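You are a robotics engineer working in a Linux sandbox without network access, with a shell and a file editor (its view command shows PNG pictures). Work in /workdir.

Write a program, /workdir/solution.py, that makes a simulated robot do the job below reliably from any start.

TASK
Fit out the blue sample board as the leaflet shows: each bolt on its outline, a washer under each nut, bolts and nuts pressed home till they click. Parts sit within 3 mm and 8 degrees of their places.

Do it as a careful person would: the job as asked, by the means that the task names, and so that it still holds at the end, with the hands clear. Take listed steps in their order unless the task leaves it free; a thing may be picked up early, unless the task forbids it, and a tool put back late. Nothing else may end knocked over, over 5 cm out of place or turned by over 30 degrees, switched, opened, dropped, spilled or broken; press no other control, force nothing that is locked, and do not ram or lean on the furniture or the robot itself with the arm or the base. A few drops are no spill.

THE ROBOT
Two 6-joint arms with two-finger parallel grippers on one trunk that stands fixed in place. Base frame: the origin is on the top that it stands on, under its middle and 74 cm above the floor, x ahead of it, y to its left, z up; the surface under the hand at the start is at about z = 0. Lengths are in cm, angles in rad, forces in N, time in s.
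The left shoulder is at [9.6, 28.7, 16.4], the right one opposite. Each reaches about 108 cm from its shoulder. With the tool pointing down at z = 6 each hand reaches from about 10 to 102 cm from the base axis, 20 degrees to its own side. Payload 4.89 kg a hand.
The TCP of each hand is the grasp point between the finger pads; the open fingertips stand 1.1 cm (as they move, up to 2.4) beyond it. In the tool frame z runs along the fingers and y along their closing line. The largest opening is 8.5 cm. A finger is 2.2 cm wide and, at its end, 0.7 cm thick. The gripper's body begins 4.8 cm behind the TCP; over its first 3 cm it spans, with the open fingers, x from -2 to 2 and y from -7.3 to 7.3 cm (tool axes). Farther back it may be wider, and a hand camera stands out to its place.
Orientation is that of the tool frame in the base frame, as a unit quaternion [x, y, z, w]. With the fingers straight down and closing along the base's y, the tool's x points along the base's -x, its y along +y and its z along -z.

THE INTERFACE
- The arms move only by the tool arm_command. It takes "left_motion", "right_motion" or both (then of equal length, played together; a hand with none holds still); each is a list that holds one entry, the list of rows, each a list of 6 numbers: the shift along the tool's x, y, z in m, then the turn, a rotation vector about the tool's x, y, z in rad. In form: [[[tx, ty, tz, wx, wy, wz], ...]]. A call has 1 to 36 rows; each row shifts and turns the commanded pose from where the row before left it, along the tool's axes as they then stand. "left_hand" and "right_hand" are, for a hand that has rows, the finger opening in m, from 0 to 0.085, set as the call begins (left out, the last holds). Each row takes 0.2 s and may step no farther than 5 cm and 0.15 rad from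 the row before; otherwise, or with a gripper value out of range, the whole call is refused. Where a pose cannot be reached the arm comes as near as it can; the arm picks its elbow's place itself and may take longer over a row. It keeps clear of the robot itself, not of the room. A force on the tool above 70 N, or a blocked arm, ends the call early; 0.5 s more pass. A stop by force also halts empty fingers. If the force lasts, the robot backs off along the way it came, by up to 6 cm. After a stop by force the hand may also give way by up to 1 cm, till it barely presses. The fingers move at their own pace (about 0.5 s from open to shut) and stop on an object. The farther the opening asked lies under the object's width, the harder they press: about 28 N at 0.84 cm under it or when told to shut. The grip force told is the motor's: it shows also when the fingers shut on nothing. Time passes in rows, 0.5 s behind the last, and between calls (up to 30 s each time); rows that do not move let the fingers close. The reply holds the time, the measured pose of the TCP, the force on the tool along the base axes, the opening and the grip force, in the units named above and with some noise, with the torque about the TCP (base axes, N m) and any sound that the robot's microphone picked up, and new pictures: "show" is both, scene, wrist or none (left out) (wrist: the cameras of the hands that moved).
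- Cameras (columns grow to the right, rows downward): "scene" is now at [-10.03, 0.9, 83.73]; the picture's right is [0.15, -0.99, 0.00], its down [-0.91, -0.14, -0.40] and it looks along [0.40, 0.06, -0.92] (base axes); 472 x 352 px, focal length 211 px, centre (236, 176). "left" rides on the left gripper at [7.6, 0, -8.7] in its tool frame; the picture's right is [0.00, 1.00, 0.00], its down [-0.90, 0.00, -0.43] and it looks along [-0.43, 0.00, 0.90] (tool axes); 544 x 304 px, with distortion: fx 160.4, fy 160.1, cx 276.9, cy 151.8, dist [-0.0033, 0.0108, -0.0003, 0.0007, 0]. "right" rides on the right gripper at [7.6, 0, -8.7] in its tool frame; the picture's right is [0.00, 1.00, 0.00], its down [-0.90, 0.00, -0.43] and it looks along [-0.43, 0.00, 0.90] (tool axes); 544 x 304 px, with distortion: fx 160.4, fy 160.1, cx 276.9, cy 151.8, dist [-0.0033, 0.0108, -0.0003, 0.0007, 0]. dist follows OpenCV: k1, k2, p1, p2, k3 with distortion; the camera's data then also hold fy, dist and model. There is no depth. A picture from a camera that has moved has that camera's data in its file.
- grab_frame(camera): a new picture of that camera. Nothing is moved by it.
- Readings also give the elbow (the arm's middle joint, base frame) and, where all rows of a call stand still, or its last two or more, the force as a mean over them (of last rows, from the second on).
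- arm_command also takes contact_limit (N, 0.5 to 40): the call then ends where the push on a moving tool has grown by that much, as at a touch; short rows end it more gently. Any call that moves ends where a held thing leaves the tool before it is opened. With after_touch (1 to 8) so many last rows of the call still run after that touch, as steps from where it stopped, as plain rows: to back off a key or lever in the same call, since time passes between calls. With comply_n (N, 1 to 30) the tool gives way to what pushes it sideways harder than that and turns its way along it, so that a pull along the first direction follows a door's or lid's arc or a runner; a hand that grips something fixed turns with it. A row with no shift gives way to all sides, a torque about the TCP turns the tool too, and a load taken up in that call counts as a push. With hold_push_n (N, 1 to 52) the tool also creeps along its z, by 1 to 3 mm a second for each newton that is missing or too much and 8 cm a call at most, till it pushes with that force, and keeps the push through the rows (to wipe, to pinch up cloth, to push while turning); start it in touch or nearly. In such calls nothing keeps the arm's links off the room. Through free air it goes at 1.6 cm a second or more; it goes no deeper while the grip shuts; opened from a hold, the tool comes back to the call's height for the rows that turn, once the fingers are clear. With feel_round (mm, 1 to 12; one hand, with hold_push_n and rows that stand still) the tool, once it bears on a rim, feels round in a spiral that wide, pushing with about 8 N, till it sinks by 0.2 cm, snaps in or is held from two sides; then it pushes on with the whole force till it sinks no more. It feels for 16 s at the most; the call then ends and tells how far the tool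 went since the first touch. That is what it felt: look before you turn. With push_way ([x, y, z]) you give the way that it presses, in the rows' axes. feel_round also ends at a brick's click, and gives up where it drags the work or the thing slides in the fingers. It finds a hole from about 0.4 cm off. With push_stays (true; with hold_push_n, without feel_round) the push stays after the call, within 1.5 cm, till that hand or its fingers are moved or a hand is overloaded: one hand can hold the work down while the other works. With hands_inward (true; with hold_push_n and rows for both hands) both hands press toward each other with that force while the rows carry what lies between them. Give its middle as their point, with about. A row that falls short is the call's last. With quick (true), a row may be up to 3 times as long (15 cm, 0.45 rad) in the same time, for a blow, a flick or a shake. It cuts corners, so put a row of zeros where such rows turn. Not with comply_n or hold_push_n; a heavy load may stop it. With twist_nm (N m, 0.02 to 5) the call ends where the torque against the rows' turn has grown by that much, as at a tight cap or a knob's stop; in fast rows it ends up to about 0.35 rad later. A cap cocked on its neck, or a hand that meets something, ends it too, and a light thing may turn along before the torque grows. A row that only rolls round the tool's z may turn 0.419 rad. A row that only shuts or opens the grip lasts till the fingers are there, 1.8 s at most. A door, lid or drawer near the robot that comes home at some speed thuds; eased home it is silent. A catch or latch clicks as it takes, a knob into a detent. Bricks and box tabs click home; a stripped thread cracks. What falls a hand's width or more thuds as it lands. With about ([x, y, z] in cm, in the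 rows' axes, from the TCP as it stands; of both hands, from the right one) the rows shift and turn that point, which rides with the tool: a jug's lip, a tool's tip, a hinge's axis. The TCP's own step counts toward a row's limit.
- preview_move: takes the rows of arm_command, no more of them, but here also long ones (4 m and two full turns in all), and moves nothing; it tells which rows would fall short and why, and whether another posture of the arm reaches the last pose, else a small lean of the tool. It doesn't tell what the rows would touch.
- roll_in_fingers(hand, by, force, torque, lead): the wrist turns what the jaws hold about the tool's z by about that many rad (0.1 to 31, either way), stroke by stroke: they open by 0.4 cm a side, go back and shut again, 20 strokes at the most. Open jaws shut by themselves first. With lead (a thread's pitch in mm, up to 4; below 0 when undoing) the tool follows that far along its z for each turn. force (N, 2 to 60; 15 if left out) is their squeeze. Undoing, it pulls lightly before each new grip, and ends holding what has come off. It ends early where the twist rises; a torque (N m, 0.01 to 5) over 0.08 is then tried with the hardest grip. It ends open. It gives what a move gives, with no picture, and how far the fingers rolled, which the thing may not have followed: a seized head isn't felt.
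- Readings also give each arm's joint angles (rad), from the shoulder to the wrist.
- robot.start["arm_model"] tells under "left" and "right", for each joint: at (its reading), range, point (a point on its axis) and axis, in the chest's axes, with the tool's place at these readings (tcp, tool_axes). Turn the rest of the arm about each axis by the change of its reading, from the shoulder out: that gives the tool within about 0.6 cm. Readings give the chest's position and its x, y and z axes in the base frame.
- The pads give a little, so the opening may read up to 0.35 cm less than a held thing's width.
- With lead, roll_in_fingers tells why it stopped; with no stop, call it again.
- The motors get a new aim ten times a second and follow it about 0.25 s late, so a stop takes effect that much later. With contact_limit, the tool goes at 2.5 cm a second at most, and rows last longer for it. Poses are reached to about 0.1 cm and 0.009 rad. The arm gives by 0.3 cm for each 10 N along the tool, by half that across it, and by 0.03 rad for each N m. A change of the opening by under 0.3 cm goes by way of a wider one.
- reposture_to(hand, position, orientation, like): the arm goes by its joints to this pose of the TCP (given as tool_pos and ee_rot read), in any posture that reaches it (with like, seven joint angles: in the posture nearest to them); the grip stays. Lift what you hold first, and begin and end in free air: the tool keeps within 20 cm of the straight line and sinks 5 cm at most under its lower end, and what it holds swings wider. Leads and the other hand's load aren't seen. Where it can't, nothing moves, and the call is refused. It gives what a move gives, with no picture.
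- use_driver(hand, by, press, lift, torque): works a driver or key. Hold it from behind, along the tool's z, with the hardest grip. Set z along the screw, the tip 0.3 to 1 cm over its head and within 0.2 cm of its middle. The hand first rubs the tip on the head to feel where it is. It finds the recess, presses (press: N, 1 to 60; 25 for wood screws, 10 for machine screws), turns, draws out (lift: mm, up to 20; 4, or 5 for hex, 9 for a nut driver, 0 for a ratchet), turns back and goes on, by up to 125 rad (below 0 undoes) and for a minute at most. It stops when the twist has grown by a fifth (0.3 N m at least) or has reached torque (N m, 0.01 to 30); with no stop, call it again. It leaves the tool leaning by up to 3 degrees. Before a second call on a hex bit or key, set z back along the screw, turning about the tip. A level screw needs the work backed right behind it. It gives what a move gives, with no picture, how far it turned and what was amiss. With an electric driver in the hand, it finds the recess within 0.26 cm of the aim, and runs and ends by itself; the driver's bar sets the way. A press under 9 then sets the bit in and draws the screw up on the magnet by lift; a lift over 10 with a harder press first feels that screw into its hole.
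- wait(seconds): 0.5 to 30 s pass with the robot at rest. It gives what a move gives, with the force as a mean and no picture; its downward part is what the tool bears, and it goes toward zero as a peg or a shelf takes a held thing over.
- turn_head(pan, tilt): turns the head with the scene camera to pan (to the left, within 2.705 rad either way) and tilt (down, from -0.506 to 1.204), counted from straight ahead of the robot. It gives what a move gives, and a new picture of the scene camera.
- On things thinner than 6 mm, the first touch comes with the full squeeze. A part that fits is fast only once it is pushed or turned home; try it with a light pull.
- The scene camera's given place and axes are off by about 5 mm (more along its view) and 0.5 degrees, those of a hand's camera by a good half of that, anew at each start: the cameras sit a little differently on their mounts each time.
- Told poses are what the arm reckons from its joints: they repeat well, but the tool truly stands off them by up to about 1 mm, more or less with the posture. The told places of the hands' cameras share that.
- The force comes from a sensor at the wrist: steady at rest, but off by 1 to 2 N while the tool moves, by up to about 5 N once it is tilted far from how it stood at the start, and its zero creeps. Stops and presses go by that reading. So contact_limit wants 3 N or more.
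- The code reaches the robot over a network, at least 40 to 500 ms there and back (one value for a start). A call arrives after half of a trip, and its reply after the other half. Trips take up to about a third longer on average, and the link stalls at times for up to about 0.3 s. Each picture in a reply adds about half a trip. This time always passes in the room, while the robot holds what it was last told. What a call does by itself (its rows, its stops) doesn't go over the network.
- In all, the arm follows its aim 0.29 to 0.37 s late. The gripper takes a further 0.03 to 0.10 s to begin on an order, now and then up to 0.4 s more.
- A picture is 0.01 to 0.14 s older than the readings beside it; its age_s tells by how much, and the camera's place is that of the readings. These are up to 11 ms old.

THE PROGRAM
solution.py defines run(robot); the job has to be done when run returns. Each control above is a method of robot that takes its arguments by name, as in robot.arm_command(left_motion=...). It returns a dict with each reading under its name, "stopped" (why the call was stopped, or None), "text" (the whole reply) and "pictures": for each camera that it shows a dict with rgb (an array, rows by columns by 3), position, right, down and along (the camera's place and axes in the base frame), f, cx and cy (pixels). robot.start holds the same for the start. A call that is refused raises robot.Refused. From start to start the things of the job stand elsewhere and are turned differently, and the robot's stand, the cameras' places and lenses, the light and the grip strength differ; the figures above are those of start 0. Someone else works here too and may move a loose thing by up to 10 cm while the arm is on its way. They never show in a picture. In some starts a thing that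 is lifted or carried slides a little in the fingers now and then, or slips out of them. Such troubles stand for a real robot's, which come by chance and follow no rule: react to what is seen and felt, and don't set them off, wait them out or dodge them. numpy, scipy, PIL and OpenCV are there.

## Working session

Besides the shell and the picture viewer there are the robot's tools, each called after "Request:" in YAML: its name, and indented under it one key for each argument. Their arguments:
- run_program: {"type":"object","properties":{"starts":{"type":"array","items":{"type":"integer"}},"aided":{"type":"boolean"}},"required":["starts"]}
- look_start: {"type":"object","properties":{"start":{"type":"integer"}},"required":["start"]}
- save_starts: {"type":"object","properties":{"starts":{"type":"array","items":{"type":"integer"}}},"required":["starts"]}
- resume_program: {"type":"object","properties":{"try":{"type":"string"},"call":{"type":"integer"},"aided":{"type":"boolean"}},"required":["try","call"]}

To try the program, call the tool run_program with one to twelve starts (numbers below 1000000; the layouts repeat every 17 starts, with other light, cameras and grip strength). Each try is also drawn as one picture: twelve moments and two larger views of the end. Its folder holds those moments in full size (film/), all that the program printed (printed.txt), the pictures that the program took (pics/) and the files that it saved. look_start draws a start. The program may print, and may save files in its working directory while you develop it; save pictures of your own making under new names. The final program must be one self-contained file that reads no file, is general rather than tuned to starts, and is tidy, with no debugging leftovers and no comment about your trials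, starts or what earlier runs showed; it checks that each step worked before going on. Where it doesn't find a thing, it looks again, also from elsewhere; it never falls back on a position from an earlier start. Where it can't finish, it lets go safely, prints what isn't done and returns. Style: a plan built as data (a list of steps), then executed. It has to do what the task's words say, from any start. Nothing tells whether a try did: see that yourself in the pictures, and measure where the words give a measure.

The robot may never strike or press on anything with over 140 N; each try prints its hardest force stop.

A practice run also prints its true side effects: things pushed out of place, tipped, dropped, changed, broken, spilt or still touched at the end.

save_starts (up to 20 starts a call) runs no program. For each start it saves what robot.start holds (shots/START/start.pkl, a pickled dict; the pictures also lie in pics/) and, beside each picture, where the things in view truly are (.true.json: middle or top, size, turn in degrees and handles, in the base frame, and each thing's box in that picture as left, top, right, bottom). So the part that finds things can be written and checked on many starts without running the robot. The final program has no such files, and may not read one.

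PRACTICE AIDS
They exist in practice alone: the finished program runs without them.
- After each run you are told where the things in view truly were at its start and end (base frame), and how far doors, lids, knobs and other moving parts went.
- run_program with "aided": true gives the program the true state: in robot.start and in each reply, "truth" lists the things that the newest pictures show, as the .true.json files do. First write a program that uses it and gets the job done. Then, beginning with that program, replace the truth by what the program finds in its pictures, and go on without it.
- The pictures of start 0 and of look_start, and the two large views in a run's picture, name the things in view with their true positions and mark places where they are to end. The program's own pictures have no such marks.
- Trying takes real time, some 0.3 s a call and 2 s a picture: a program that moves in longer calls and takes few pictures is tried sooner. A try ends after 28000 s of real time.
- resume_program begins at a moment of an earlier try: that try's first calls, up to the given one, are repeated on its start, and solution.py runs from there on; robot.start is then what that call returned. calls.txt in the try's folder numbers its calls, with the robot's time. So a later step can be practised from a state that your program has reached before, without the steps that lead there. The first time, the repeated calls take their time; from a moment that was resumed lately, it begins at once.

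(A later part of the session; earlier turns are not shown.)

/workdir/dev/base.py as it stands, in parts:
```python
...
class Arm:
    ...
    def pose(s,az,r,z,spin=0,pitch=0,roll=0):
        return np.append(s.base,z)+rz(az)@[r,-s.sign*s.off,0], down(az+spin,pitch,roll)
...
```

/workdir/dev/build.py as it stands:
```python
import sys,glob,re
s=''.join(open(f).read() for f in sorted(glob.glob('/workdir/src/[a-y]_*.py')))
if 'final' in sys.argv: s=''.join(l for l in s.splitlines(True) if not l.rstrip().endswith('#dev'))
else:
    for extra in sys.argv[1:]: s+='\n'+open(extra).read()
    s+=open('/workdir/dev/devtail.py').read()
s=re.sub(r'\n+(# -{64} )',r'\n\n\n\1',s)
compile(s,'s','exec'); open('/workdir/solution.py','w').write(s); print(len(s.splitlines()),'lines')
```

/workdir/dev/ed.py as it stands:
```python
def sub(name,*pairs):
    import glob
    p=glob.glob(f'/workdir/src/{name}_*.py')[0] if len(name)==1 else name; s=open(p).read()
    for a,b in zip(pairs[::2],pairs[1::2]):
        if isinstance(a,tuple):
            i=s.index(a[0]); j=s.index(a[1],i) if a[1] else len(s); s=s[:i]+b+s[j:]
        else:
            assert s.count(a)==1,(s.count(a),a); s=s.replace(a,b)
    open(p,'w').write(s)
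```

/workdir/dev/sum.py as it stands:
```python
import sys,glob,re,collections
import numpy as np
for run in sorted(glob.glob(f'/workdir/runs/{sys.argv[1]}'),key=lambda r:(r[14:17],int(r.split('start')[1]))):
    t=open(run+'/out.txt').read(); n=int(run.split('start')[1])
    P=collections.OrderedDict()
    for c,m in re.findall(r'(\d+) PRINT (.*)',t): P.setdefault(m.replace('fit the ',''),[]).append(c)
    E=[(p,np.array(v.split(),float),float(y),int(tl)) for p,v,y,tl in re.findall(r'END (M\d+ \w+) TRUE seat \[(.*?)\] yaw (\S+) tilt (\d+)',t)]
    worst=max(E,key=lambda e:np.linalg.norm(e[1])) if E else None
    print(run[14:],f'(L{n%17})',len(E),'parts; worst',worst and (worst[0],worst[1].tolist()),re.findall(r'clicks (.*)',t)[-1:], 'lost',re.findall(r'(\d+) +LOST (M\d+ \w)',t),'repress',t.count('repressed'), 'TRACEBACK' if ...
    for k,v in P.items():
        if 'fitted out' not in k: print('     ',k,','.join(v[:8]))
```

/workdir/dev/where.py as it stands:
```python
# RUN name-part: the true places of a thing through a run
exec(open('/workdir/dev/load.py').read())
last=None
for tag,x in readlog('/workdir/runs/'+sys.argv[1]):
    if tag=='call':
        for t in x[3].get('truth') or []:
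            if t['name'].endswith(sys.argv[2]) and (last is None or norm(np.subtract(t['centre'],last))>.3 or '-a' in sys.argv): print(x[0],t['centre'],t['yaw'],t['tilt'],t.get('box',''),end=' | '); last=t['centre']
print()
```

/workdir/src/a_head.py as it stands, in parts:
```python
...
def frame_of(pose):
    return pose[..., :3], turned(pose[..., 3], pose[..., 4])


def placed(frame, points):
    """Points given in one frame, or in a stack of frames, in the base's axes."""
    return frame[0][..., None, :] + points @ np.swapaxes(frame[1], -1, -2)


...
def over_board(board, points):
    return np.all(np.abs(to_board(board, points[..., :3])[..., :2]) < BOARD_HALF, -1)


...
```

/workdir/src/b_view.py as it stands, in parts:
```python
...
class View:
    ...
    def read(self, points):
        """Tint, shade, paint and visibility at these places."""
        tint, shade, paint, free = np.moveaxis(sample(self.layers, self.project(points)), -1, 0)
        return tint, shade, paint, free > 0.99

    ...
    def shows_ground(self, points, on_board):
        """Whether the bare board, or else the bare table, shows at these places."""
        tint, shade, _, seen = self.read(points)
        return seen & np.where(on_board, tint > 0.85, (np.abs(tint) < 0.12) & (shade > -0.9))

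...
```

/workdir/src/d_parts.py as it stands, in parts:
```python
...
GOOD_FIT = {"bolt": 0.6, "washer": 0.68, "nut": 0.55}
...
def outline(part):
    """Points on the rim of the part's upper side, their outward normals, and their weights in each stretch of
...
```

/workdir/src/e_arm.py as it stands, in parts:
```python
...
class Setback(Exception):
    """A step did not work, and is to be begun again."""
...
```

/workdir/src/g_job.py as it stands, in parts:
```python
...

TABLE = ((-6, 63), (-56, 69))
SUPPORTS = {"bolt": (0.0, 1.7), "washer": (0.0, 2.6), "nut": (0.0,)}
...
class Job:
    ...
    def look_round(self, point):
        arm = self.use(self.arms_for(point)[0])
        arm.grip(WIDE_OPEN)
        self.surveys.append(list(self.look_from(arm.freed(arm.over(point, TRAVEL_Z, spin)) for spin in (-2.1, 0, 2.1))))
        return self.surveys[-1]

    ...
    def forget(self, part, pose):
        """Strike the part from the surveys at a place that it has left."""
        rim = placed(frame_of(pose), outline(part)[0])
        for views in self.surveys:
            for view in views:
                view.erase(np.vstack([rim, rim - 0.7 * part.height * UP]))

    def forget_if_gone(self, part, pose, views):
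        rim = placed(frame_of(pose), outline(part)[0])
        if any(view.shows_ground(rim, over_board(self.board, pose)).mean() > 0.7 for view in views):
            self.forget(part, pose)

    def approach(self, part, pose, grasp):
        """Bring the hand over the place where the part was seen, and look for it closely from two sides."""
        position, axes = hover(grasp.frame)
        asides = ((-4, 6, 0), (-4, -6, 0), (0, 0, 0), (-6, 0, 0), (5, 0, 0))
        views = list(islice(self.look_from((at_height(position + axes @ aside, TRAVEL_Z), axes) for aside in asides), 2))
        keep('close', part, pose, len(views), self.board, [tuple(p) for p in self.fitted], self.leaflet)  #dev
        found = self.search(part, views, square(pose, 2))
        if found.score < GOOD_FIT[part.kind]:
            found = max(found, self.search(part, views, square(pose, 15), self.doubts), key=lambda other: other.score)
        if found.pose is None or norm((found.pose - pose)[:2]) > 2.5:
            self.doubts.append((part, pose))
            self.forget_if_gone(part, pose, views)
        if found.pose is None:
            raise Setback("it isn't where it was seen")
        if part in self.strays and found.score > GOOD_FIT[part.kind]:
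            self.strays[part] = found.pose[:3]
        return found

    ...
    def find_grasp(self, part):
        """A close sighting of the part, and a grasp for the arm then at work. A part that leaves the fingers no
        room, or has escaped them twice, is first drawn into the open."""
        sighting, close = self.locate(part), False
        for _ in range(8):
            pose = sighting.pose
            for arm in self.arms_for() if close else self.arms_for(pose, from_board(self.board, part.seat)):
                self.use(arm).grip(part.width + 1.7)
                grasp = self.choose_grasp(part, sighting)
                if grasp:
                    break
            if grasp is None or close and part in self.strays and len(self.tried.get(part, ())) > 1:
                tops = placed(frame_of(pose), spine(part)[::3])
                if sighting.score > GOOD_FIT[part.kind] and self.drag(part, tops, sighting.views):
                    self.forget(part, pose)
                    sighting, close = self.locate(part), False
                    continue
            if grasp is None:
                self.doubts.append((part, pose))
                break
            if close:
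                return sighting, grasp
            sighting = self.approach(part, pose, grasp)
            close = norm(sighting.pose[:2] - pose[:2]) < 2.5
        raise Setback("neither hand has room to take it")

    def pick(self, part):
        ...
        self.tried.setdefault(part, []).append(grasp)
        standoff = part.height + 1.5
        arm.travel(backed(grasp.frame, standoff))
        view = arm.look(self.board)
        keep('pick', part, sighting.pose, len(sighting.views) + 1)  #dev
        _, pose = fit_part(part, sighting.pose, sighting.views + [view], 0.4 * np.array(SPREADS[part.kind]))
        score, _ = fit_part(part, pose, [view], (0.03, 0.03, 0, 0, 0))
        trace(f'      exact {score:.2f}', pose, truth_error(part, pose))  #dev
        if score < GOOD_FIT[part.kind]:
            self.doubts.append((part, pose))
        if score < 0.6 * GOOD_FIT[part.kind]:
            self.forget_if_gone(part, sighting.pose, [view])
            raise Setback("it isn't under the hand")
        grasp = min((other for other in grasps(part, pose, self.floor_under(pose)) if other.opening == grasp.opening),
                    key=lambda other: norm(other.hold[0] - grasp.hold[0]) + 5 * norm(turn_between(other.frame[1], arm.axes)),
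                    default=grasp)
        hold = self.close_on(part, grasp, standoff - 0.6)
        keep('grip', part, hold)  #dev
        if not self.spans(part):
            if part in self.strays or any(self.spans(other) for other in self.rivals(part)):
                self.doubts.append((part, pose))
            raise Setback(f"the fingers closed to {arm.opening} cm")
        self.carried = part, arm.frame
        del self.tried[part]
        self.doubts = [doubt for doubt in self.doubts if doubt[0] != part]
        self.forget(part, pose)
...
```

```bash
cd /workdir && python3 - <<'E'
exec(open('dev/ed.py').read())
sub('g','TABLE = ((-6, 63), (-56, 69))','TABLE = ((-6, 70), (-56, 69))',
('    def forget_if_gone','    def approach'),'''    def note_missing(self, part, pose, views):
        """Doubt a place where these views fail to show the part. If they show bare ground there, it has been moved:
        strike it from the surveys, and tell so."""
        self.doubts.append((part, pose))
        rim = placed(frame_of(pose), outline(part)[0])
        gone = any(view.shows_ground(rim, over_board(self.board, pose)).mean() > 0.7 for view in views)
        if gone:
            self.forget(part, pose)
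        return gone

''',
'''            self.doubts.append((part, pose))
            self.forget_if_gone(part, pose, views)
        if found.pose is None:
''','''            if self.note_missing(part, pose, views) and found.pose is None:
                self.look_round(pose)
        if found.pose is None:
''',
'''        if score < GOOD_FIT[part.kind]:
            self.doubts.append((part, pose))
        if score < 0.6 * GOOD_FIT[part.kind]:
            self.forget_if_gone(part, sighting.pose, [view])
            raise Setback("it isn't under the hand")
''','''        if score < 0.6 * GOOD_FIT[part.kind]:
            if self.note_missing(part, sighting.pose, [view]):
                del self.tried[part]
                self.look_round(pose)
            raise Setback("it isn't under the hand")
        if score < GOOD_FIT[part.kind]:
            self.doubts.append((part, pose))
''',
'''            if grasp is None or close and part in self.strays and len(self.tried.get(part, ())) > 1:
''','''            loose = part in self.strays or pose[2] < part.lying_z + 0.7
            if grasp is None or close and loose and len(self.tried.get(part, ())) > 1:
''')
E
(python3 dev/t25.py 0 wnb > /tmp/a0.txt &  python3 dev/t25.py 1 wnb > /tmp/a1.txt; wait); cat /tmp/a0.txt /tmp/a1.txt | grep '|' | cut -c1-220; cat /tmp/a0.txt /tmp/a1.txt | wc -l
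```

```text
014_start41 | M12 washer 0.85 next 0.84 ten washer[ 43. -29.   3.]
014_start43 | M12 washer 0.90 next 0.87 ten washer[ 45. -37.   3.]
014_start39 | M12 washer 0.81 next 0.74 ten washer[ 38. -35.   3.]
19
```

```bash
cd /workdir && python3 dev/build.py && df -h /workdir | tail -1 && du -sh runs
```

```text
1629 lines
/dev/vda        252G  9.4G   72G  12% /
7.2G	runs
```

Request:
run_program:
  starts: [76,79,84,85,86,87,88,89,93,95,97,99]
  aided: true

```text
start 76: the program ran to its end; ended at 1089 s after 661 calls; force stops 0; side effects: none; picture: runs/021_start76/film.png
truly, at the start (base frame, cm): blue sample board middle [31.9, 2.5, 2.7], turned -91.0 degrees; size ten washer middle [37.4, -35.6, 2.7], turned -83.0 degrees; size twelve washer middle [36.2, -26.0, 2.7], turned -83.0 degrees; size sixteen washer middle [38.0, -40.3, 2.8], turned -83.0 degrees; size twenty washer middle [35.5, -21.3, 2.8], turned -83.0 degrees; size twenty-four washer middle [36.8, -30.8, 2.8], turned -83.0 degrees; size ten bolt middle [34.0, 39.9, 2.3], turned -92.0 degrees; size twelve bolt middle [45.6, 18.1, 0.8], turned 7.0 degrees; size sixteen bolt middle [45.1, 48.6, 1.0], turned -62.0 degrees; size twenty nut middle [57.6, -29.6, 0.8], turned -134.0 degrees; size twenty bolt middle [24.5, 35.2, 1.3], turned 14.0 degrees; size twenty-four nut middle [19.0, -36.9, 1.0], turned -106.0 degrees; size twenty-four bolt middle [47.2, 36.0, 1.7], turned -52.0 degrees; leaflet middle [59.9, -1.2, 13.3], turned -92.0 degrees; washer board middle [36.8, -30.8, 1.6], turned -83.0 degrees; bolt rest middle [33.8, 34.7, 2.2], turned -92.0 degrees
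truly, at the end (base frame, cm): blue sample board middle [31.9, 2.5, 2.7], turned -91.0 degrees; size twelve washer middle [27.0, 9.1, 2.2], turned -170.0 degrees; size sixteen washer middle [26.9, 2.9, 2.3], turned 9.0 degrees; size twenty washer middle [26.9, -3.3, 2.3], turned -171.0 degrees; size twenty-four washer middle [26.8, -9.5, 2.3], turned -171.0 degrees; size ten nut middle [27.1, 15.3, 2.7], turned 29.0 degrees; size ten bolt middle [34.0, 15.2, 3.3], turned -90.0 degrees; size twelve nut middle [27.0, 9.1, 2.9], turned -151.0 degrees; size twelve bolt middle [34.2, 9.0, 3.4], turned -91.0 degrees; size sixteen nut middle [26.9, 2.9, 3.1], turned 149.0 degrees; size sixteen bolt middle [34.5, 2.8, 3.7], turned -91.0 degrees; size twenty nut middle [26.8, -3.3, 3.2], turned 150.0 degrees; size twenty bolt middle [35.1, -3.4, 4.0], turned -91.0 degrees; size twenty-four nut middle [26.8, -9.5, 3.5], turned 29.0 degrees; size twenty-four bolt middle [35.6, -9.6, 4.5], turned -91.0 degrees; leaflet middle [59.9, -1.2, 13.3], turned -92.0 degrees

start 79: the program ran to its end; ended at 1353 s after 753 calls; force stops 0; side effects: none; picture: runs/021_start79/film.png
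truly, at the start (base frame, cm): blue sample board middle [21.2, 2.7, 2.7], turned 81.0 degrees; size ten washer middle [39.3, -35.8, 2.7], turned -90.0 degrees; size twelve washer middle [39.3, -26.2, 2.7], turned -90.0 degrees; size sixteen washer middle [39.3, -40.6, 2.8], turned -90.0 degrees; size twenty washer middle [39.2, -21.4, 2.8], turned -90.0 degrees; size twenty-four washer middle [39.3, -31.0, 2.8], turned -90.0 degrees; size ten bolt middle [35.1, 40.3, 2.3], turned -94.0 degrees; size twelve nut middle [36.5, -3.0, 0.5], turned -66.0 degrees; size twelve bolt middle [39.5, 30.9, 0.9], turned -173.0 degrees; size sixteen nut middle [28.5, -25.5, 0.7], turned 22.0 degrees; size sixteen bolt middle [42.1, 18.5, 1.0], turned 166.0 degrees; size twenty nut middle [49.2, -26.9, 0.8], turned 114.0 degrees; size twenty bolt middle [25.2, 32.5, 1.3], turned -174.0 degrees; size twenty-four nut middle [25.6, -39.3, 1.0], turned -85.0 degrees; size twenty-four bolt middle [46.7, 40.0, 1.7], turned -71.0 degrees; leaflet middle [61.4, 3.0, 13.3], turned -90.0 degrees
truly, at the end (base frame, cm): blue sample board middle [21.2, 2.7, 2.7], turned 81.0 degrees; size twelve washer middle [25.1, -4.5, 2.2], turned 173.0 degrees; size sixteen washer middle [26.1, 1.7, 2.3], turned -8.0 degrees; size twenty washer middle [27.0, 7.8, 2.3], turned -8.0 degrees; size twenty-four washer middle [28.0, 14.0, 2.3], turned -9.0 degrees; size ten nut middle [24.2, -10.6, 2.7], turned -39.0 degrees; size ten bolt middle [17.3, -9.6, 3.3], turned 82.0 degrees; size twelve nut middle [25.2, -4.5, 2.9], turned -37.0 degrees; size twelve bolt middle [18.0, -3.4, 3.4], turned 81.0 degrees; size sixteen nut middle [26.1, 1.7, 3.1], turned 82.0 degrees; size sixteen bolt middle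 [18.6, 2.8, 3.7], turned 81.0 degrees; size twenty nut middle [27.0, 7.8, 3.2], turned 141.0 degrees; size twenty bolt middle [18.9, 9.0, 4.0], turned 81.0 degrees; size twenty-four nut middle [27.9, 13.9, 3.5], turned -159.0 degrees; size twenty-four bolt middle [19.2, 15.2, 4.4], turned 82.0 degrees; bolt rest middle [34.5, 35.1, 2.2], turned -95.0 degrees

start 84: the program ran to its end; ended at 1236 s after 718 calls; force stops 0; side effects: none; picture: runs/021_start84/film.png
truly, at the start (base frame, cm): blue sample board middle [30.1, 2.1, 2.7], turned -89.0 degrees; size ten washer middle [33.1, -38.0, 2.7], turned -95.0 degrees; size twelve washer middle [34.0, -28.4, 2.7], turned -95.0 degrees; size sixteen washer middle [32.7, -42.7, 2.8], turned -95.0 degrees; size twenty washer middle [34.5, -23.6, 2.8], turned -95.0 degrees; size twenty-four washer middle [33.6, -33.2, 2.8], turned -95.0 degrees; size ten bolt middle [30.5, 40.1, 2.3], turned -90.0 degrees; size twelve nut middle [45.7, -26.2, 0.5], turned 59.0 degrees; size twelve bolt middle [20.5, 36.9, 0.8], turned -131.0 degrees; size sixteen nut middle [12.7, -23.3, 0.7], turned 64.0 degrees; size sixteen bolt middle [36.2, 47.9, 1.7], turned 115.0 degrees; size twenty nut middle [47.9, -32.9, 0.8], turned -175.0 degrees; size twenty bolt middle [40.2, 27.3, 1.3], turned -76.0 degrees; size twenty-four nut middle [9.6, -8.0, 1.0], turned 52.0 degrees; size twenty-four bolt middle [19.8, 30.1, 1.7], turned -85.0 degrees; leaflet middle [53.6, -0.4, 13.3], turned -86.0 degrees
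truly, at the end (base frame, cm): blue sample board middle [24.6, 3.3, 2.7], turned -89.0 degrees; size ten washer middle [19.4, 15.9, 2.2], turned -6.0 degrees; size twelve washer middle [19.5, 9.7, 2.2], turned -6.0 degrees; size sixteen washer middle [19.6, 3.5, 2.3], turned -5.0 degrees; size twenty washer middle [19.7, -2.7, 2.3], turned 175.0 degrees; size twenty-four washer middle [19.8, -8.9, 2.3], turned -5.0 degrees; size ten nut middle [19.4, 15.9, 2.7], turned 30.0 degrees; size ten bolt middle [26.3, 16.0, 3.3], turned -89.0 degrees; size twelve nut middle [19.5, 9.7, 2.9], turned 150.0 degrees; size twelve bolt middle [26.7, 9.8, 3.4], turned -89.0 degrees; size sixteen nut middle [19.6, 3.5, 3.1], turned 151.0 degrees; size sixteen bolt middle [27.2, 3.6, 3.7], turned -89.0 degrees; size twenty nut middle [19.7, -2.7, 3.2], turned -149.0 degrees; size twenty bolt middle [27.9, -2.6, 4.0], turned -89.0 degrees; size twenty-four nut middle [19.8, -8.9, 3.5], turned -89.0 degrees; size twenty-four bolt middle [28.6, -8.8, 4.4], turned -89.0 degrees

start 85: the program ran to its end; ended at 1134 s after 679 calls; force stops 0; side effects: none; picture: runs/021_start85/film.png
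truly, at the start (base frame, cm): blue sample board middle [28.5, 8.0, 2.7], turned -90.0 degrees; size ten washer middle [35.0, -28.6, 2.7], turned -90.0 degrees; size twelve washer middle [35.0, -19.0, 2.7], turned -90.0 degrees; size sixteen washer middle [35.0, -33.4, 2.8], turned -90.0 degrees; size twenty washer middle [35.0, -14.2, 2.8], turned -90.0 degrees; size twenty-four washer middle [35.0, -23.8, 2.8], turned -90.0 degrees; size sixteen nut middle [42.8, 0.2, 0.7], turned 87.0 degrees; size twenty nut middle [13.0, -2.7, 0.8], turned 167.0 degrees; size twenty-four nut middle [46.9, -35.0, 1.0], turned -149.0 degrees; size twenty-four bolt middle [43.2, 23.8, 1.7], turned 1.0 degrees; leaflet middle [56.7, 8.7, 13.3], turned -90.0 degrees; washer board middle [35.0, -23.8, 1.6], turned -90.0 degrees
truly, at the end (base frame, cm): blue sample board middle [28.5, 8.0, 2.7], turned -90.0 degrees; size twelve washer middle [23.6, 14.5, 2.2], turned 0.0 degrees; size sixteen washer middle [23.5, 8.3, 2.3], turned 0.0 degrees; size twenty washer middle [23.6, 2.1, 2.3], turned 0.0 degrees; size twenty-four washer middle [23.6, -4.1, 2.3], turned 0.0 degrees; size ten nut middle [23.5, 20.7, 2.7], turned -89.0 degrees; size ten bolt middle [30.4, 20.7, 3.3], turned -90.0 degrees; size twelve nut middle [23.5, 14.5, 2.9], turned 91.0 degrees; size twelve bolt middle [30.7, 14.5, 3.4], turned -90.0 degrees; size sixteen nut middle [23.5, 8.3, 3.1], turned 91.0 degrees; size sixteen bolt middle [31.1, 8.3, 3.7], turned -90.0 degrees; size twenty nut middle [23.5, 2.1, 3.2], turned 90.0 degrees; size twenty bolt middle [31.8, 2.1, 4.1], turned -89.0 degrees; size twenty-four nut middle [23.6, -4.1, 3.5], turned -150.0 degrees; size twenty-four bolt middle [32.4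, -4.1, 4.4], turned -90.0 degrees; leaflet middle [56.7, 8.7, 13.3], turned -90.0 degrees

start 86: the program ran to its end; ended at 1056 s after 635 calls; force stops 0; side effects: none; picture: runs/021_start86/film.png
truly, at the start (base frame, cm): blue sample board middle [33.5, 12.7, 2.7], turned -93.0 degrees; size ten washer middle [42.1, -23.9, 2.7], turned -86.0 degrees; size twelve washer middle [41.5, -14.3, 2.7], turned -86.0 degrees; size sixteen washer middle [42.4, -28.7, 2.8], turned -86.0 degrees; size twenty washer middle [41.2, -9.6, 2.8], turned -86.0 degrees; size twenty-four washer middle [41.8, -19.1, 2.8], turned -86.0 degrees; size ten nut middle [53.0, -12.4, 0.4], turned 96.0 degrees; size ten bolt middle [36.8, 49.6, 2.3], turned -85.0 degrees; size twelve bolt middle [45.3, 42.8, 0.8], turned 156.0 degrees; size sixteen nut middle [48.5, -2.3, 0.7], turned 168.0 degrees; size sixteen bolt middle [36.2, 60.5, 1.0], turned -160.0 degrees; size twenty nut middle [12.3, -8.5, 0.8], turned -169.0 degrees; size twenty bolt middle [38.0, 34.7, 3.1], turned -85.0 degrees; size twenty-four nut middle [27.9, -8.2, 1.0], turned 80.0 degrees; leaflet middle [61.4, 13.0, 13.3], turned -90.0 degrees; washer board middle [41.8, -19.1, 1.6], turned -86.0 degrees
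truly, at the end (base frame, cm): blue sample board middle [33.5, 12.6, 2.7], turned -93.0 degrees; size ten washer middle [29.2, 25.6, 2.2], turned -29.0 degrees; size twelve washer middle [28.9, 19.4, 2.2], turned -180.0 degrees; size sixteen washer middle [28.5, 13.2, 2.3], turned 1.0 degrees; size twenty washer middle [28.2, 7.0, 2.3], turned 1.0 degrees; size twenty-four washer middle [27.8, 0.8, 2.3], turned 2.0 degrees; size ten nut middle [29.2, 25.6, 2.7], turned 27.0 degrees; size ten bolt middle [36.1, 25.2, 3.3], turned -93.0 degrees; size twelve nut middle [28.8, 19.4, 2.9], turned -93.0 degrees; size twelve bolt middle [36.0, 19.0, 3.4], turned -93.0 degrees; size sixteen nut middle [28.5, 13.2, 3.1], turned 147.0 degrees; size sixteen bolt middle [36.1, 12.8, 3.7], turned -93.0 degrees; size twenty nut middle [28.2, 7.0, 3.2], turned -32.0 degrees; size twenty bolt middle [36.4, 6.6, 4.1], turned -93.0 degrees; size twenty-four nut middle [27.8, 0.8, 3.5], turned 147.0 degrees; size twenty-four bolt middle [36.7, 0.3, 4.4], turned -93.0 degrees

start 87: the program ran to its end; ended at 1201 s after 704 calls; force stops 0; side effects: none; picture: runs/021_start87/film.png
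truly, at the start (base frame, cm): blue sample board middle [20.8, 3.8, 2.7], turned 94.0 degrees; size ten washer middle [35.8, -34.2, 2.7], turned -83.0 degrees; size twelve washer middle [34.6, -24.7, 2.7], turned -83.0 degrees; size sixteen washer middle [36.5, -39.0, 2.8], turned -83.0 degrees; size twenty washer middle [34.0, -19.9, 2.8], turned -83.0 degrees; size twenty-four washer middle [35.2, -29.5, 2.8], turned -83.0 degrees; size ten nut middle [42.9, -25.5, 0.4], turned 58.0 degrees; size ten bolt middle [30.9, 40.4, 2.3], turned -92.0 degrees; size twelve bolt middle [41.8, 36.2, 0.8], turned -63.0 degrees; size sixteen nut middle [2.2, -15.2, 0.7], turned 174.0 degrees; size sixteen bolt middle [28.8, 50.6, 1.0], turned 143.0 degrees; size twenty nut middle [0.8, -29.6, 0.8], turned 175.0 degrees; size twenty bolt middle [38.3, 7.1, 1.3], turned 48.0 degrees; size twenty-four nut middle [22.5, -24.6, 1.0], turned 42.0 degrees; size twenty-four bolt middle [21.1, 29.3, 1.7], turned 26.0 degrees; leaflet middle [56.4, 3.0, 13.3], turned -90.0 degrees
truly, at the end (base frame, cm): blue sample board middle [20.7, 3.7, 2.7], turned 94.0 degrees; size ten washer middle [26.5, -8.6, 2.2], turned -167.0 degrees; size twelve washer middle [26.2, -2.4, 2.2], turned -167.0 degrees; size sixteen washer middle [25.7, 3.8, 2.3], turned 13.0 degrees; size twenty washer middle [25.3, 9.9, 2.3], turned 12.0 degrees; size twenty-four washer middle [25.0, 16.2, 2.3], turned 12.0 degrees; size ten nut middle [26.5, -8.6, 2.7], turned 34.0 degrees; size ten bolt middle [19.6, -9.1, 3.3], turned 94.0 degrees; size twelve nut middle [26.1, -2.4, 2.9], turned -85.0 degrees; size twelve bolt middle [18.9, -2.9, 3.4], turned 94.0 degrees; size sixteen nut middle [25.7, 3.8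, 3.1], turned -27.0 degrees; size sixteen bolt middle [18.1, 3.3, 3.7], turned 94.0 degrees; size twenty nut middle [25.3, 10.0, 3.2], turned -147.0 degrees; size twenty bolt middle [17.1, 9.4, 4.0], turned 94.0 degrees; size twenty-four nut middle [24.9, 16.1, 3.5], turned 93.0 degrees; size twenty-four bolt middle [16.1, 15.6, 4.4], turned 94.0 degrees

start 88: the program ran to its end; ended at 1227 s after 676 calls; force stops 0; side effects: none; picture: runs/021_start88/film.png
truly, at the start (base frame, cm): blue sample board middle [33.5, 3.0, 2.7], turned -90.0 degrees; size ten washer middle [37.9, -36.3, 2.7], turned -79.0 degrees; size twelve washer middle [36.0, -26.8, 2.7], turned -79.0 degrees; size sixteen washer middle [38.8, -41.0, 2.8], turned -79.0 degrees; size twenty washer middle [35.1, -22.1, 2.8], turned -79.0 degrees; size twenty-four washer middle [37.0, -31.6, 2.8], turned -79.0 degrees; size ten nut middle [46.9, -22.6, 0.4], turned 129.0 degrees; size ten bolt middle [35.5, 40.1, 2.3], turned -90.0 degrees; size twelve bolt middle [29.9, 21.7, 0.8], turned -96.0 degrees; size sixteen nut middle [56.4, -23.9, 0.7], turned 65.0 degrees; size sixteen bolt middle [41.1, 47.0, 1.0], turned 180.0 degrees; size twenty nut middle [15.2, -3.5, 0.8], turned -127.0 degrees; size twenty bolt middle [46.3, 30.7, 1.3], turned -88.0 degrees; size twenty-four nut middle [17.0, -18.7, 1.0], turned -112.0 degrees; leaflet middle [61.4, 3.0, 13.3], turned -90.0 degrees; washer board middle [37.0, -31.6, 1.6], turned -79.0 degrees
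truly, at the end (base frame, cm): blue sample board middle [33.5, 3.0, 2.7], turned -90.0 degrees; size twelve washer middle [28.4, 9.5, 2.2], turned -166.0 degrees; size sixteen washer middle [28.4, 3.3, 2.3], turned 14.0 degrees; size twenty washer middle [28.5, -2.9, 2.3], turned -167.0 degrees; size twenty-four washer middle [28.5, -9.1, 2.3], turned 14.0 degrees; size ten nut middle [28.5, 15.7, 2.7], turned 89.0 degrees; size ten bolt middle [35.4, 15.7, 3.3], turned -90.0 degrees; size twelve nut middle [28.5, 9.5, 2.9], turned 90.0 degrees; size twelve bolt middle [35.7, 9.5, 3.4], turned -90.0 degrees; size sixteen nut middle [28.5, 3.3, 3.1], turned 30.0 degrees; size sixteen bolt middle [36.1, 3.3, 3.7], turned -90.0 degrees; size twenty nut middle [28.5, -2.9, 3.2], turned 151.0 degrees; size twenty bolt middle [36.7, -2.9, 4.0], turned -90.0 degrees; size twenty-four nut middle [28.5, -9.1, 3.5], turned -150.0 degrees; size twenty-four bolt middle [37.4, -9.1, 4.4], turned -90.0 degrees; leaflet middle [61.4, 3.0, 13.3], turned -90.0 degrees

start 89: the program ran to its end; ended at 1005 s after 658 calls; force stops 0; side effects: none; picture: runs/021_start89/film.png
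truly, at the start (base frame, cm): blue sample board middle [22.4, -10.8, 2.7], turned -80.0 degrees; size ten washer middle [41.5, -42.8, 2.7], turned -85.0 degrees; size twelve washer middle [40.7, -33.2, 2.7], turned -85.0 degrees; size sixteen washer middle [41.9, -47.5, 2.8], turned -85.0 degrees; size twenty washer middle [40.2, -28.4, 2.8], turned -85.0 degrees; size twenty-four washer middle [41.1, -38.0, 2.8], turned -85.0 degrees; size ten nut middle [48.5, -28.6, 0.4], turned -116.0 degrees; size ten bolt middle [40.6, 34.0, 2.3], turned -88.0 degrees; size twelve bolt middle [24.3, 23.2, 0.8], turned 5.0 degrees; size sixteen nut middle [39.2, -6.8, 0.7], turned 161.0 degrees; size sixteen bolt middle [46.7, 8.8, 1.0], turned 30.0 degrees; size twenty nut middle [29.2, -41.0, 0.8], turned -101.0 degrees; size twenty bolt middle [26.4, 15.2, 1.3], turned -101.0 degrees; size twenty-four nut middle [45.3, -7.0, 1.0], turned -63.0 degrees; size twenty-four bolt middle [39.4, 43.1, 1.5], turned 0.0 degrees; leaflet middle [61.3, -6.1, 13.3], turned -90.0 degrees
truly, at the end (base frame, cm): blue sample board middle [22.4, -10.8, 2.7], turned -80.0 degrees; size ten washer middle [15.2, 0.8, 2.2], turned -164.0 degrees; size twelve washer middle [16.3, -5.3, 2.2], turned 16.0 degrees; size sixteen washer middle [17.4, -11.4, 2.3], turned 17.0 degrees; size twenty washer middle [18.6, -17.6, 2.3], turned -164.0 degrees; size twenty-four washer middle [19.7, -23.6, 2.3], turned 17.0 degrees; size ten nut middle [15.2, 0.8, 2.7], turned -20.0 degrees; size ten bolt middle [22.1, 2.0, 3.3], turned -79.0 degrees; size twelve nut middle [16.4, -5.3, 2.9], turned 100.0 degrees; size twelve bolt middle [23.5, -4.0, 3.4], turned -80.0 degrees; size sixteen nut middle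 [17.5, -11.4, 3.1], turned -139.0 degrees; size sixteen bolt middle [24.9, -10.1, 3.7], turned -80.0 degrees; size twenty nut middle [18.6, -17.5, 3.2], turned -20.0 degrees; size twenty bolt middle [26.7, -16.1, 4.0], turned -79.0 degrees; size twenty-four nut middle [19.7, -23.6, 3.5], turned -19.0 degrees; size twenty-four bolt middle [28.4, -22.0, 4.4], turned 90.0 degrees

start 93: the program ran to its end; ended at 1173 s after 684 calls; force stops 0; side effects: none; picture: runs/021_start93/film.png
truly, at the start (base frame, cm): blue sample board middle [31.9, 2.5, 2.7], turned -91.0 degrees; size ten washer middle [37.4, -35.6, 2.7], turned -83.0 degrees; size twelve washer middle [36.2, -26.0, 2.7], turned -83.0 degrees; size sixteen washer middle [38.0, -40.3, 2.8], turned -83.0 degrees; size twenty washer middle [35.5, -21.3, 2.8], turned -83.0 degrees; size twenty-four washer middle [36.8, -30.8, 2.8], turned -83.0 degrees; size ten bolt middle [34.0, 39.9, 2.3], turned -92.0 degrees; size twelve bolt middle [45.6, 18.1, 0.8], turned 7.0 degrees; size sixteen bolt middle [45.1, 48.6, 1.0], turned -62.0 degrees; size twenty nut middle [57.6, -29.6, 0.8], turned -134.0 degrees; size twenty bolt middle [24.5, 35.2, 1.3], turned 14.0 degrees; size twenty-four nut middle [19.0, -36.9, 1.0], turned -106.0 degrees; size twenty-four bolt middle [47.2, 36.0, 1.7], turned -52.0 degrees; leaflet middle [59.9, -1.2, 13.3], turned -92.0 degrees; washer board middle [36.8, -30.8, 1.6], turned -83.0 degrees; bolt rest middle [33.8, 34.7, 2.2], turned -92.0 degrees
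truly, at the end (base frame, cm): blue sample board middle [31.9, 2.5, 2.7], turned -91.0 degrees; size ten washer middle [27.1, 15.3, 2.2], turned -172.0 degrees; size twelve washer middle [27.0, 9.1, 2.2], turned 9.0 degrees; size sixteen washer middle [26.8, 2.9, 2.3], turned 16.0 degrees; size twenty washer middle [26.7, -3.3, 2.3], turned -172.0 degrees; size twenty-four washer middle [26.7, -9.5, 2.3], turned 9.0 degrees; size ten nut middle [27.0, 15.3, 2.7], turned 29.0 degrees; size ten bolt middle [34.0, 15.2, 3.3], turned -91.0 degrees; size twelve nut middle [27.0, 9.1, 2.9], turned -151.0 degrees; size twelve bolt middle [34.2, 9.0, 3.4], turned -91.0 degrees; size sixteen nut middle [26.9, 2.9, 3.1], turned 149.0 degrees; size sixteen bolt middle [34.5, 2.8, 3.7], turned -91.0 degrees; size twenty nut middle [26.8, -3.3, 3.2], turned 149.0 degrees; size twenty bolt middle [35.0, -3.4, 4.0], turned -91.0 degrees; size twenty-four nut middle [26.7, -9.5, 3.5], turned 29.0 degrees; size twenty-four bolt middle [35.5, -9.6, 4.4], turned -91.0 degrees

start 95: the program ran to its end; ended at 1289 s after 693 calls; force stops 0; side effects: none; picture: runs/021_start95/film.png
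truly, at the start (base frame, cm): blue sample board middle [24.9, 3.1, 2.7], turned -3.0 degrees; size ten washer middle [37.5, -27.4, 2.7], turned -97.0 degrees; size twelve washer middle [38.6, -17.8, 2.7], turned -97.0 degrees; size sixteen washer middle [36.9, -32.1, 2.8], turned -97.0 degrees; size twenty washer middle [39.2, -13.1, 2.8], turned -97.0 degrees; size twenty-four washer middle [38.1, -22.6, 2.8], turned -97.0 degrees; size ten bolt middle [35.6, 41.2, 2.3], turned -86.0 degrees; size twelve bolt middle [45.6, 31.2, 0.8], turned 137.0 degrees; size sixteen bolt middle [23.9, 28.8, 1.0], turned 87.0 degrees; size twenty nut middle [29.7, -22.9, 0.8], turned 133.0 degrees; size twenty-four nut middle [45.9, -42.4, 1.0], turned 140.0 degrees; size twenty-four bolt middle [36.0, 36.0, 3.4], turned -86.0 degrees; leaflet middle [58.4, -8.1, 13.3], turned -92.0 degrees; washer board middle [38.1, -22.6, 1.6], turned -97.0 degrees; bolt rest middle [36.0, 35.9, 2.2], turned -86.0 degrees
truly, at the end (base frame, cm): blue sample board middle [24.9, 3.1, 2.7], turned -3.0 degrees; size twelve washer middle [18.1, -1.5, 2.2], turned 70.0 degrees; size sixteen washer middle [24.3, -1.9, 2.3], turned 79.0 degrees; size twenty washer middle [30.5, -2.1, 2.3], turned -104.0 degrees; size twenty-four washer middle [36.6, -2.5, 2.3], turned -102.0 degrees; size ten nut middle [11.9, -1.1, 2.7], turned 56.0 degrees; size ten bolt middle [12.3, 5.8, 3.3], turned -3.0 degrees; size twelve nut middle [18.1, -1.5, 2.9], turned -123.0 degrees; size twelve bolt middle [18.5, 5.7, 3.4], turned -3.0 degrees; size sixteen nut middle [24.3, -1.8, 3.1], turned -64.0 degrees; size sixteen bolt middle [24.7, 5.8, 3.7], turned -3.0 degrees; size twenty nut middle [30.5, -2.2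, 3.2], turned -123.0 degrees; size twenty bolt middle [31.0, 6.0, 4.0], turned -4.0 degrees; size twenty-four nut middle [36.7, -2.6, 3.5], turned -123.0 degrees; size twenty-four bolt middle [37.2, 6.3, 4.4], turned -3.0 degrees; washer board middle [38.1, -22.6, 1.6], turned -97.0 degrees

start 97: the program ran to its end; ended at 2607 s after 1301 calls; force stops 0; side effects: none; picture: runs/021_start97/film.png
truly, at the start (base frame, cm): blue sample board middle [20.1, 7.7, 2.7], turned -90.0 degrees; size ten washer middle [39.0, -23.3, 2.7], turned -89.0 degrees; size twelve washer middle [38.8, -13.7, 2.7], turned -89.0 degrees; size sixteen washer middle [39.1, -28.1, 2.8], turned -89.0 degrees; size twenty washer middle [38.7, -8.9, 2.8], turned -89.0 degrees; size twenty-four washer middle [38.9, -18.5, 2.8], turned -89.0 degrees; size twelve bolt middle [42.1, 44.6, 0.8], turned -73.0 degrees; size sixteen nut middle [55.1, -29.0, 0.7], turned 26.0 degrees; size twenty nut middle [42.6, -43.4, 0.8], turned -146.0 degrees; size twenty bolt middle [35.9, 33.8, 3.1], turned -81.0 degrees; size twenty-four nut middle [22.6, -18.4, 1.0], turned -142.0 degrees; leaflet middle [54.7, -1.4, 13.3], turned -94.0 degrees; washer board middle [38.9, -18.5, 1.6], turned -89.0 degrees; bolt rest middle [34.4, 43.4, 2.2], turned -81.0 degrees
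truly, at the end (base frame, cm): blue sample board middle [20.1, 7.6, 2.7], turned -90.0 degrees; size sixteen washer middle [15.1, 7.9, 2.3], turned -29.0 degrees; size sixteen nut middle [51.7, -28.3, 1.2], turned 133.0 degrees; size sixteen bolt middle [22.7, 7.9, 3.7], turned -90.0 degrees; size twenty nut middle [15.1, 1.7, 3.2], turned 150.0 degrees; size twenty bolt middle [23.4, 1.7, 4.1], turned -90.0 degrees; size twenty-four nut middle [15.1, -4.5, 3.5], turned -150.0 degrees; size twenty-four bolt middle [24.0, -4.5, 4.4], turned -89.0 degrees; washer board middle [38.9, -18.5, 1.6], turned -89.0 degrees; leaflet middle [55.6, -1.2, 13.3], turned -92.0 degrees

start 99: the program ran to its end; ended at 1198 s after 775 calls; force stops 0; side effects: none; picture: runs/021_start99/film.png
truly, at the start (base frame, cm): blue sample board middle [28.3, -1.3, 2.7], turned -92.0 degrees; size ten washer middle [35.3, -39.8, 2.7], turned -88.0 degrees; size twelve washer middle [35.1, -30.2, 2.7], turned -88.0 degrees; size sixteen washer middle [35.4, -44.6, 2.8], turned -88.0 degrees; size twenty washer middle [34.9, -25.4, 2.8], turned -88.0 degrees; size twenty-four washer middle [35.2, -35.0, 2.8], turned -88.0 degrees; size ten nut middle [32.8, -54.5, 0.4], turned 57.0 degrees; size ten bolt middle [31.6, 34.8, 2.3], turned -89.0 degrees; size twelve nut middle [42.3, -14.5, 0.5], turned -158.0 degrees; size twelve bolt middle [16.4, 25.1, 0.8], turned 127.0 degrees; size sixteen nut middle [28.1, -25.9, 0.7], turned 121.0 degrees; size sixteen bolt middle [41.9, 33.9, 1.0], turned -49.0 degrees; size twenty nut middle [21.5, -25.0, 0.8], turned 170.0 degrees; size twenty bolt middle [11.9, 0.9, 1.3], turned 28.0 degrees; leaflet middle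 [56.4, -2.0, 13.3], turned -90.0 degrees; washer board middle [35.2, -35.0, 1.6], turned -88.0 degrees
truly, at the end (base frame, cm): blue sample board middle [28.3, -1.3, 2.7], turned -92.0 degrees; size ten washer middle [23.9, 11.6, 2.2], turned -15.0 degrees; size twelve washer middle [23.6, 5.4, 2.2], turned 0.0 degrees; size sixteen washer middle [23.4, -0.8, 2.3], turned -31.0 degrees; size twenty washer middle [23.1, -7.0, 2.3], turned 180.0 degrees; size twenty-four washer middle [22.8, -13.2, 2.3], turned 180.0 degrees; size ten nut middle [23.9, 11.6, 2.7], turned 87.0 degrees; size ten bolt middle [30.8, 11.3, 3.3], turned -93.0 degrees; size twelve nut middle [23.6, 5.4, 2.9], turned -153.0 degrees; size twelve bolt middle [30.8, 5.1, 3.4], turned -92.0 degrees; size sixteen nut middle [23.4, -0.8, 3.1], turned 147.0 degrees; size sixteen bolt middle [30.9, -1.1, 3.7], turned -92.0 degrees; size twenty nut middle [23.1, -7.0, 3.2], turned 88.0 degrees; size twenty bolt middle [31.3, -7.4, 4.0], turned -93.0 degrees; size twenty-four nut middle [22.8, -13.2, 3.5], turned -92.0 degrees; size twenty-four bolt middle [31.7, -13.6, 4.4], turned -93.0 degrees
```

```bash
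cd /workdir; python3 dev/sum.py '021*' | cut -c1-200; python3 dev/where.py 021_start76 'twenty nut' | cut -c1-300;  python3 dev/where.py 021_start97 'sixteen nut' | cut -c1-900; python3 dev/where.py 021_start97 'leaflet' | cut -c1-900
```

```text
021_start76 (L8) 15 parts; worst ('M24 bolt', [-0.08, 0.06, 0.13]) ['10 short 0'] lost [] repress 0 
021_start79 (L11) 15 parts; worst ('M24 nut', [0.0, 0.13, 0.08]) ['10 short 0'] lost [] repress 0 
      M12 bolt: the fingers don't get down beside it 209
      M12 bolt: the right arm was stopped 231
      M24 nut: it isn't under the hand 563
021_start84 (L16) 15 parts; worst ('M24 bolt', [0.06, -0.06, 0.03]) ['10 short 0'] lost [] repress 4 
      calibrate the right camera: the views of the board don't agree 21
021_start85 (L0) 15 parts; worst ('M20 washer', [-0.01, 0.1, 0.08]) ['10 short 0'] lost [] repress 1 
021_start86 (L1) 15 parts; worst ('M24 nut', [-0.03, -0.07, 0.08]) ['10 short 0'] lost [] repress 0 
021_start87 (L2) 15 parts; worst ('M24 washer', [0.06, -0.16, 0.03]) ['10 short 0'] lost [] repress 2 
021_start88 (L3) 15 parts; worst ('M16 washer', [-0.01, -0.1, 0.08]) ['10 short 0'] lost [] repress 2 
021_start89 (L4) 15 parts; worst ('M20 washer', [0.13, 0.08, 0.08]) ['10 short 0'] lost [] repress 0 
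021_start93 (L8) 15 parts; worst ('M16 washer', [-0.02, -0.11, 0.08]) ['10 short 0'] lost [] repress 2 
021_start95 (L10) 15 parts; worst ('M10 washer', [-0.07, 0.13, 0.03]) ['10 short 0'] lost [] repress 3 
021_start97 (L12) 0 parts; worst None ['5 short 0'] lost [('669', 'M16 n')] repress 4 
      M20 nut: it isn't under the hand 602
      M16 nut: the right arm was stopped 668
      M16 nut: it isn't under the hand 721
      M16 nut: the fingers closed to 3.0 cm 829
      M16 nut: neither hand has room to take it 920,1237
      M16 nut: it isn't where it was seen 1025
      CAPPED 1301
021_start99 (L14) 15 parts; worst ('M10 washer', [-0.05, 0.15, 0.03]) ['10 short 0'] lost [] repress 3 
      M20 nut: it isn't under the hand 619
1 [57.6, -29.6, 0.8] -134.0 0  | 529 [57.4, -29.6, 9.7] -134.0 0  | 530 [27.1, -3.3, 9.4] 149.0 0  | 533 [26.9, -3.3, 6.1] 150.0 0  | 536 [26.9, -3.4, 5.8] 149.0 0  | 539 [26.9, -3.3, 3.2] 150.0 0  | 
1 [55.1, -29.0, 0.7] 26.0 0  | 667 [45.4, -26.7, 1.4] 131.0 89  | 774 [48.7, -26.8, 1.2] 133.0 90  | 795 [48.7, -29.9, 1.2] 133.0 91  | 880 [51.7, -28.3, 1.2] 133.0 90  | 901 [48.8, -29.9, 1.2] 133.0 90  | 971 [51.8, -28.2, 1.2] 133.0 90  | 992 [48.7, -30.0, 1.2] 133.0 90  | 1161 [51.7, -28.3, 1.2] 133.0 90  | 1182 [48.8, -30.0, 1.2] 133.0 90  | 1288 [51.7, -28.4, 1.2] 133.0 90  | 
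1 [54.7, -1.4, 13.3] -94.0 0  | 774 [55.3, -1.2, 13.3] -93.0 0  | 1161 [55.6, -1.2, 13.3] -92.0 0  | 
```

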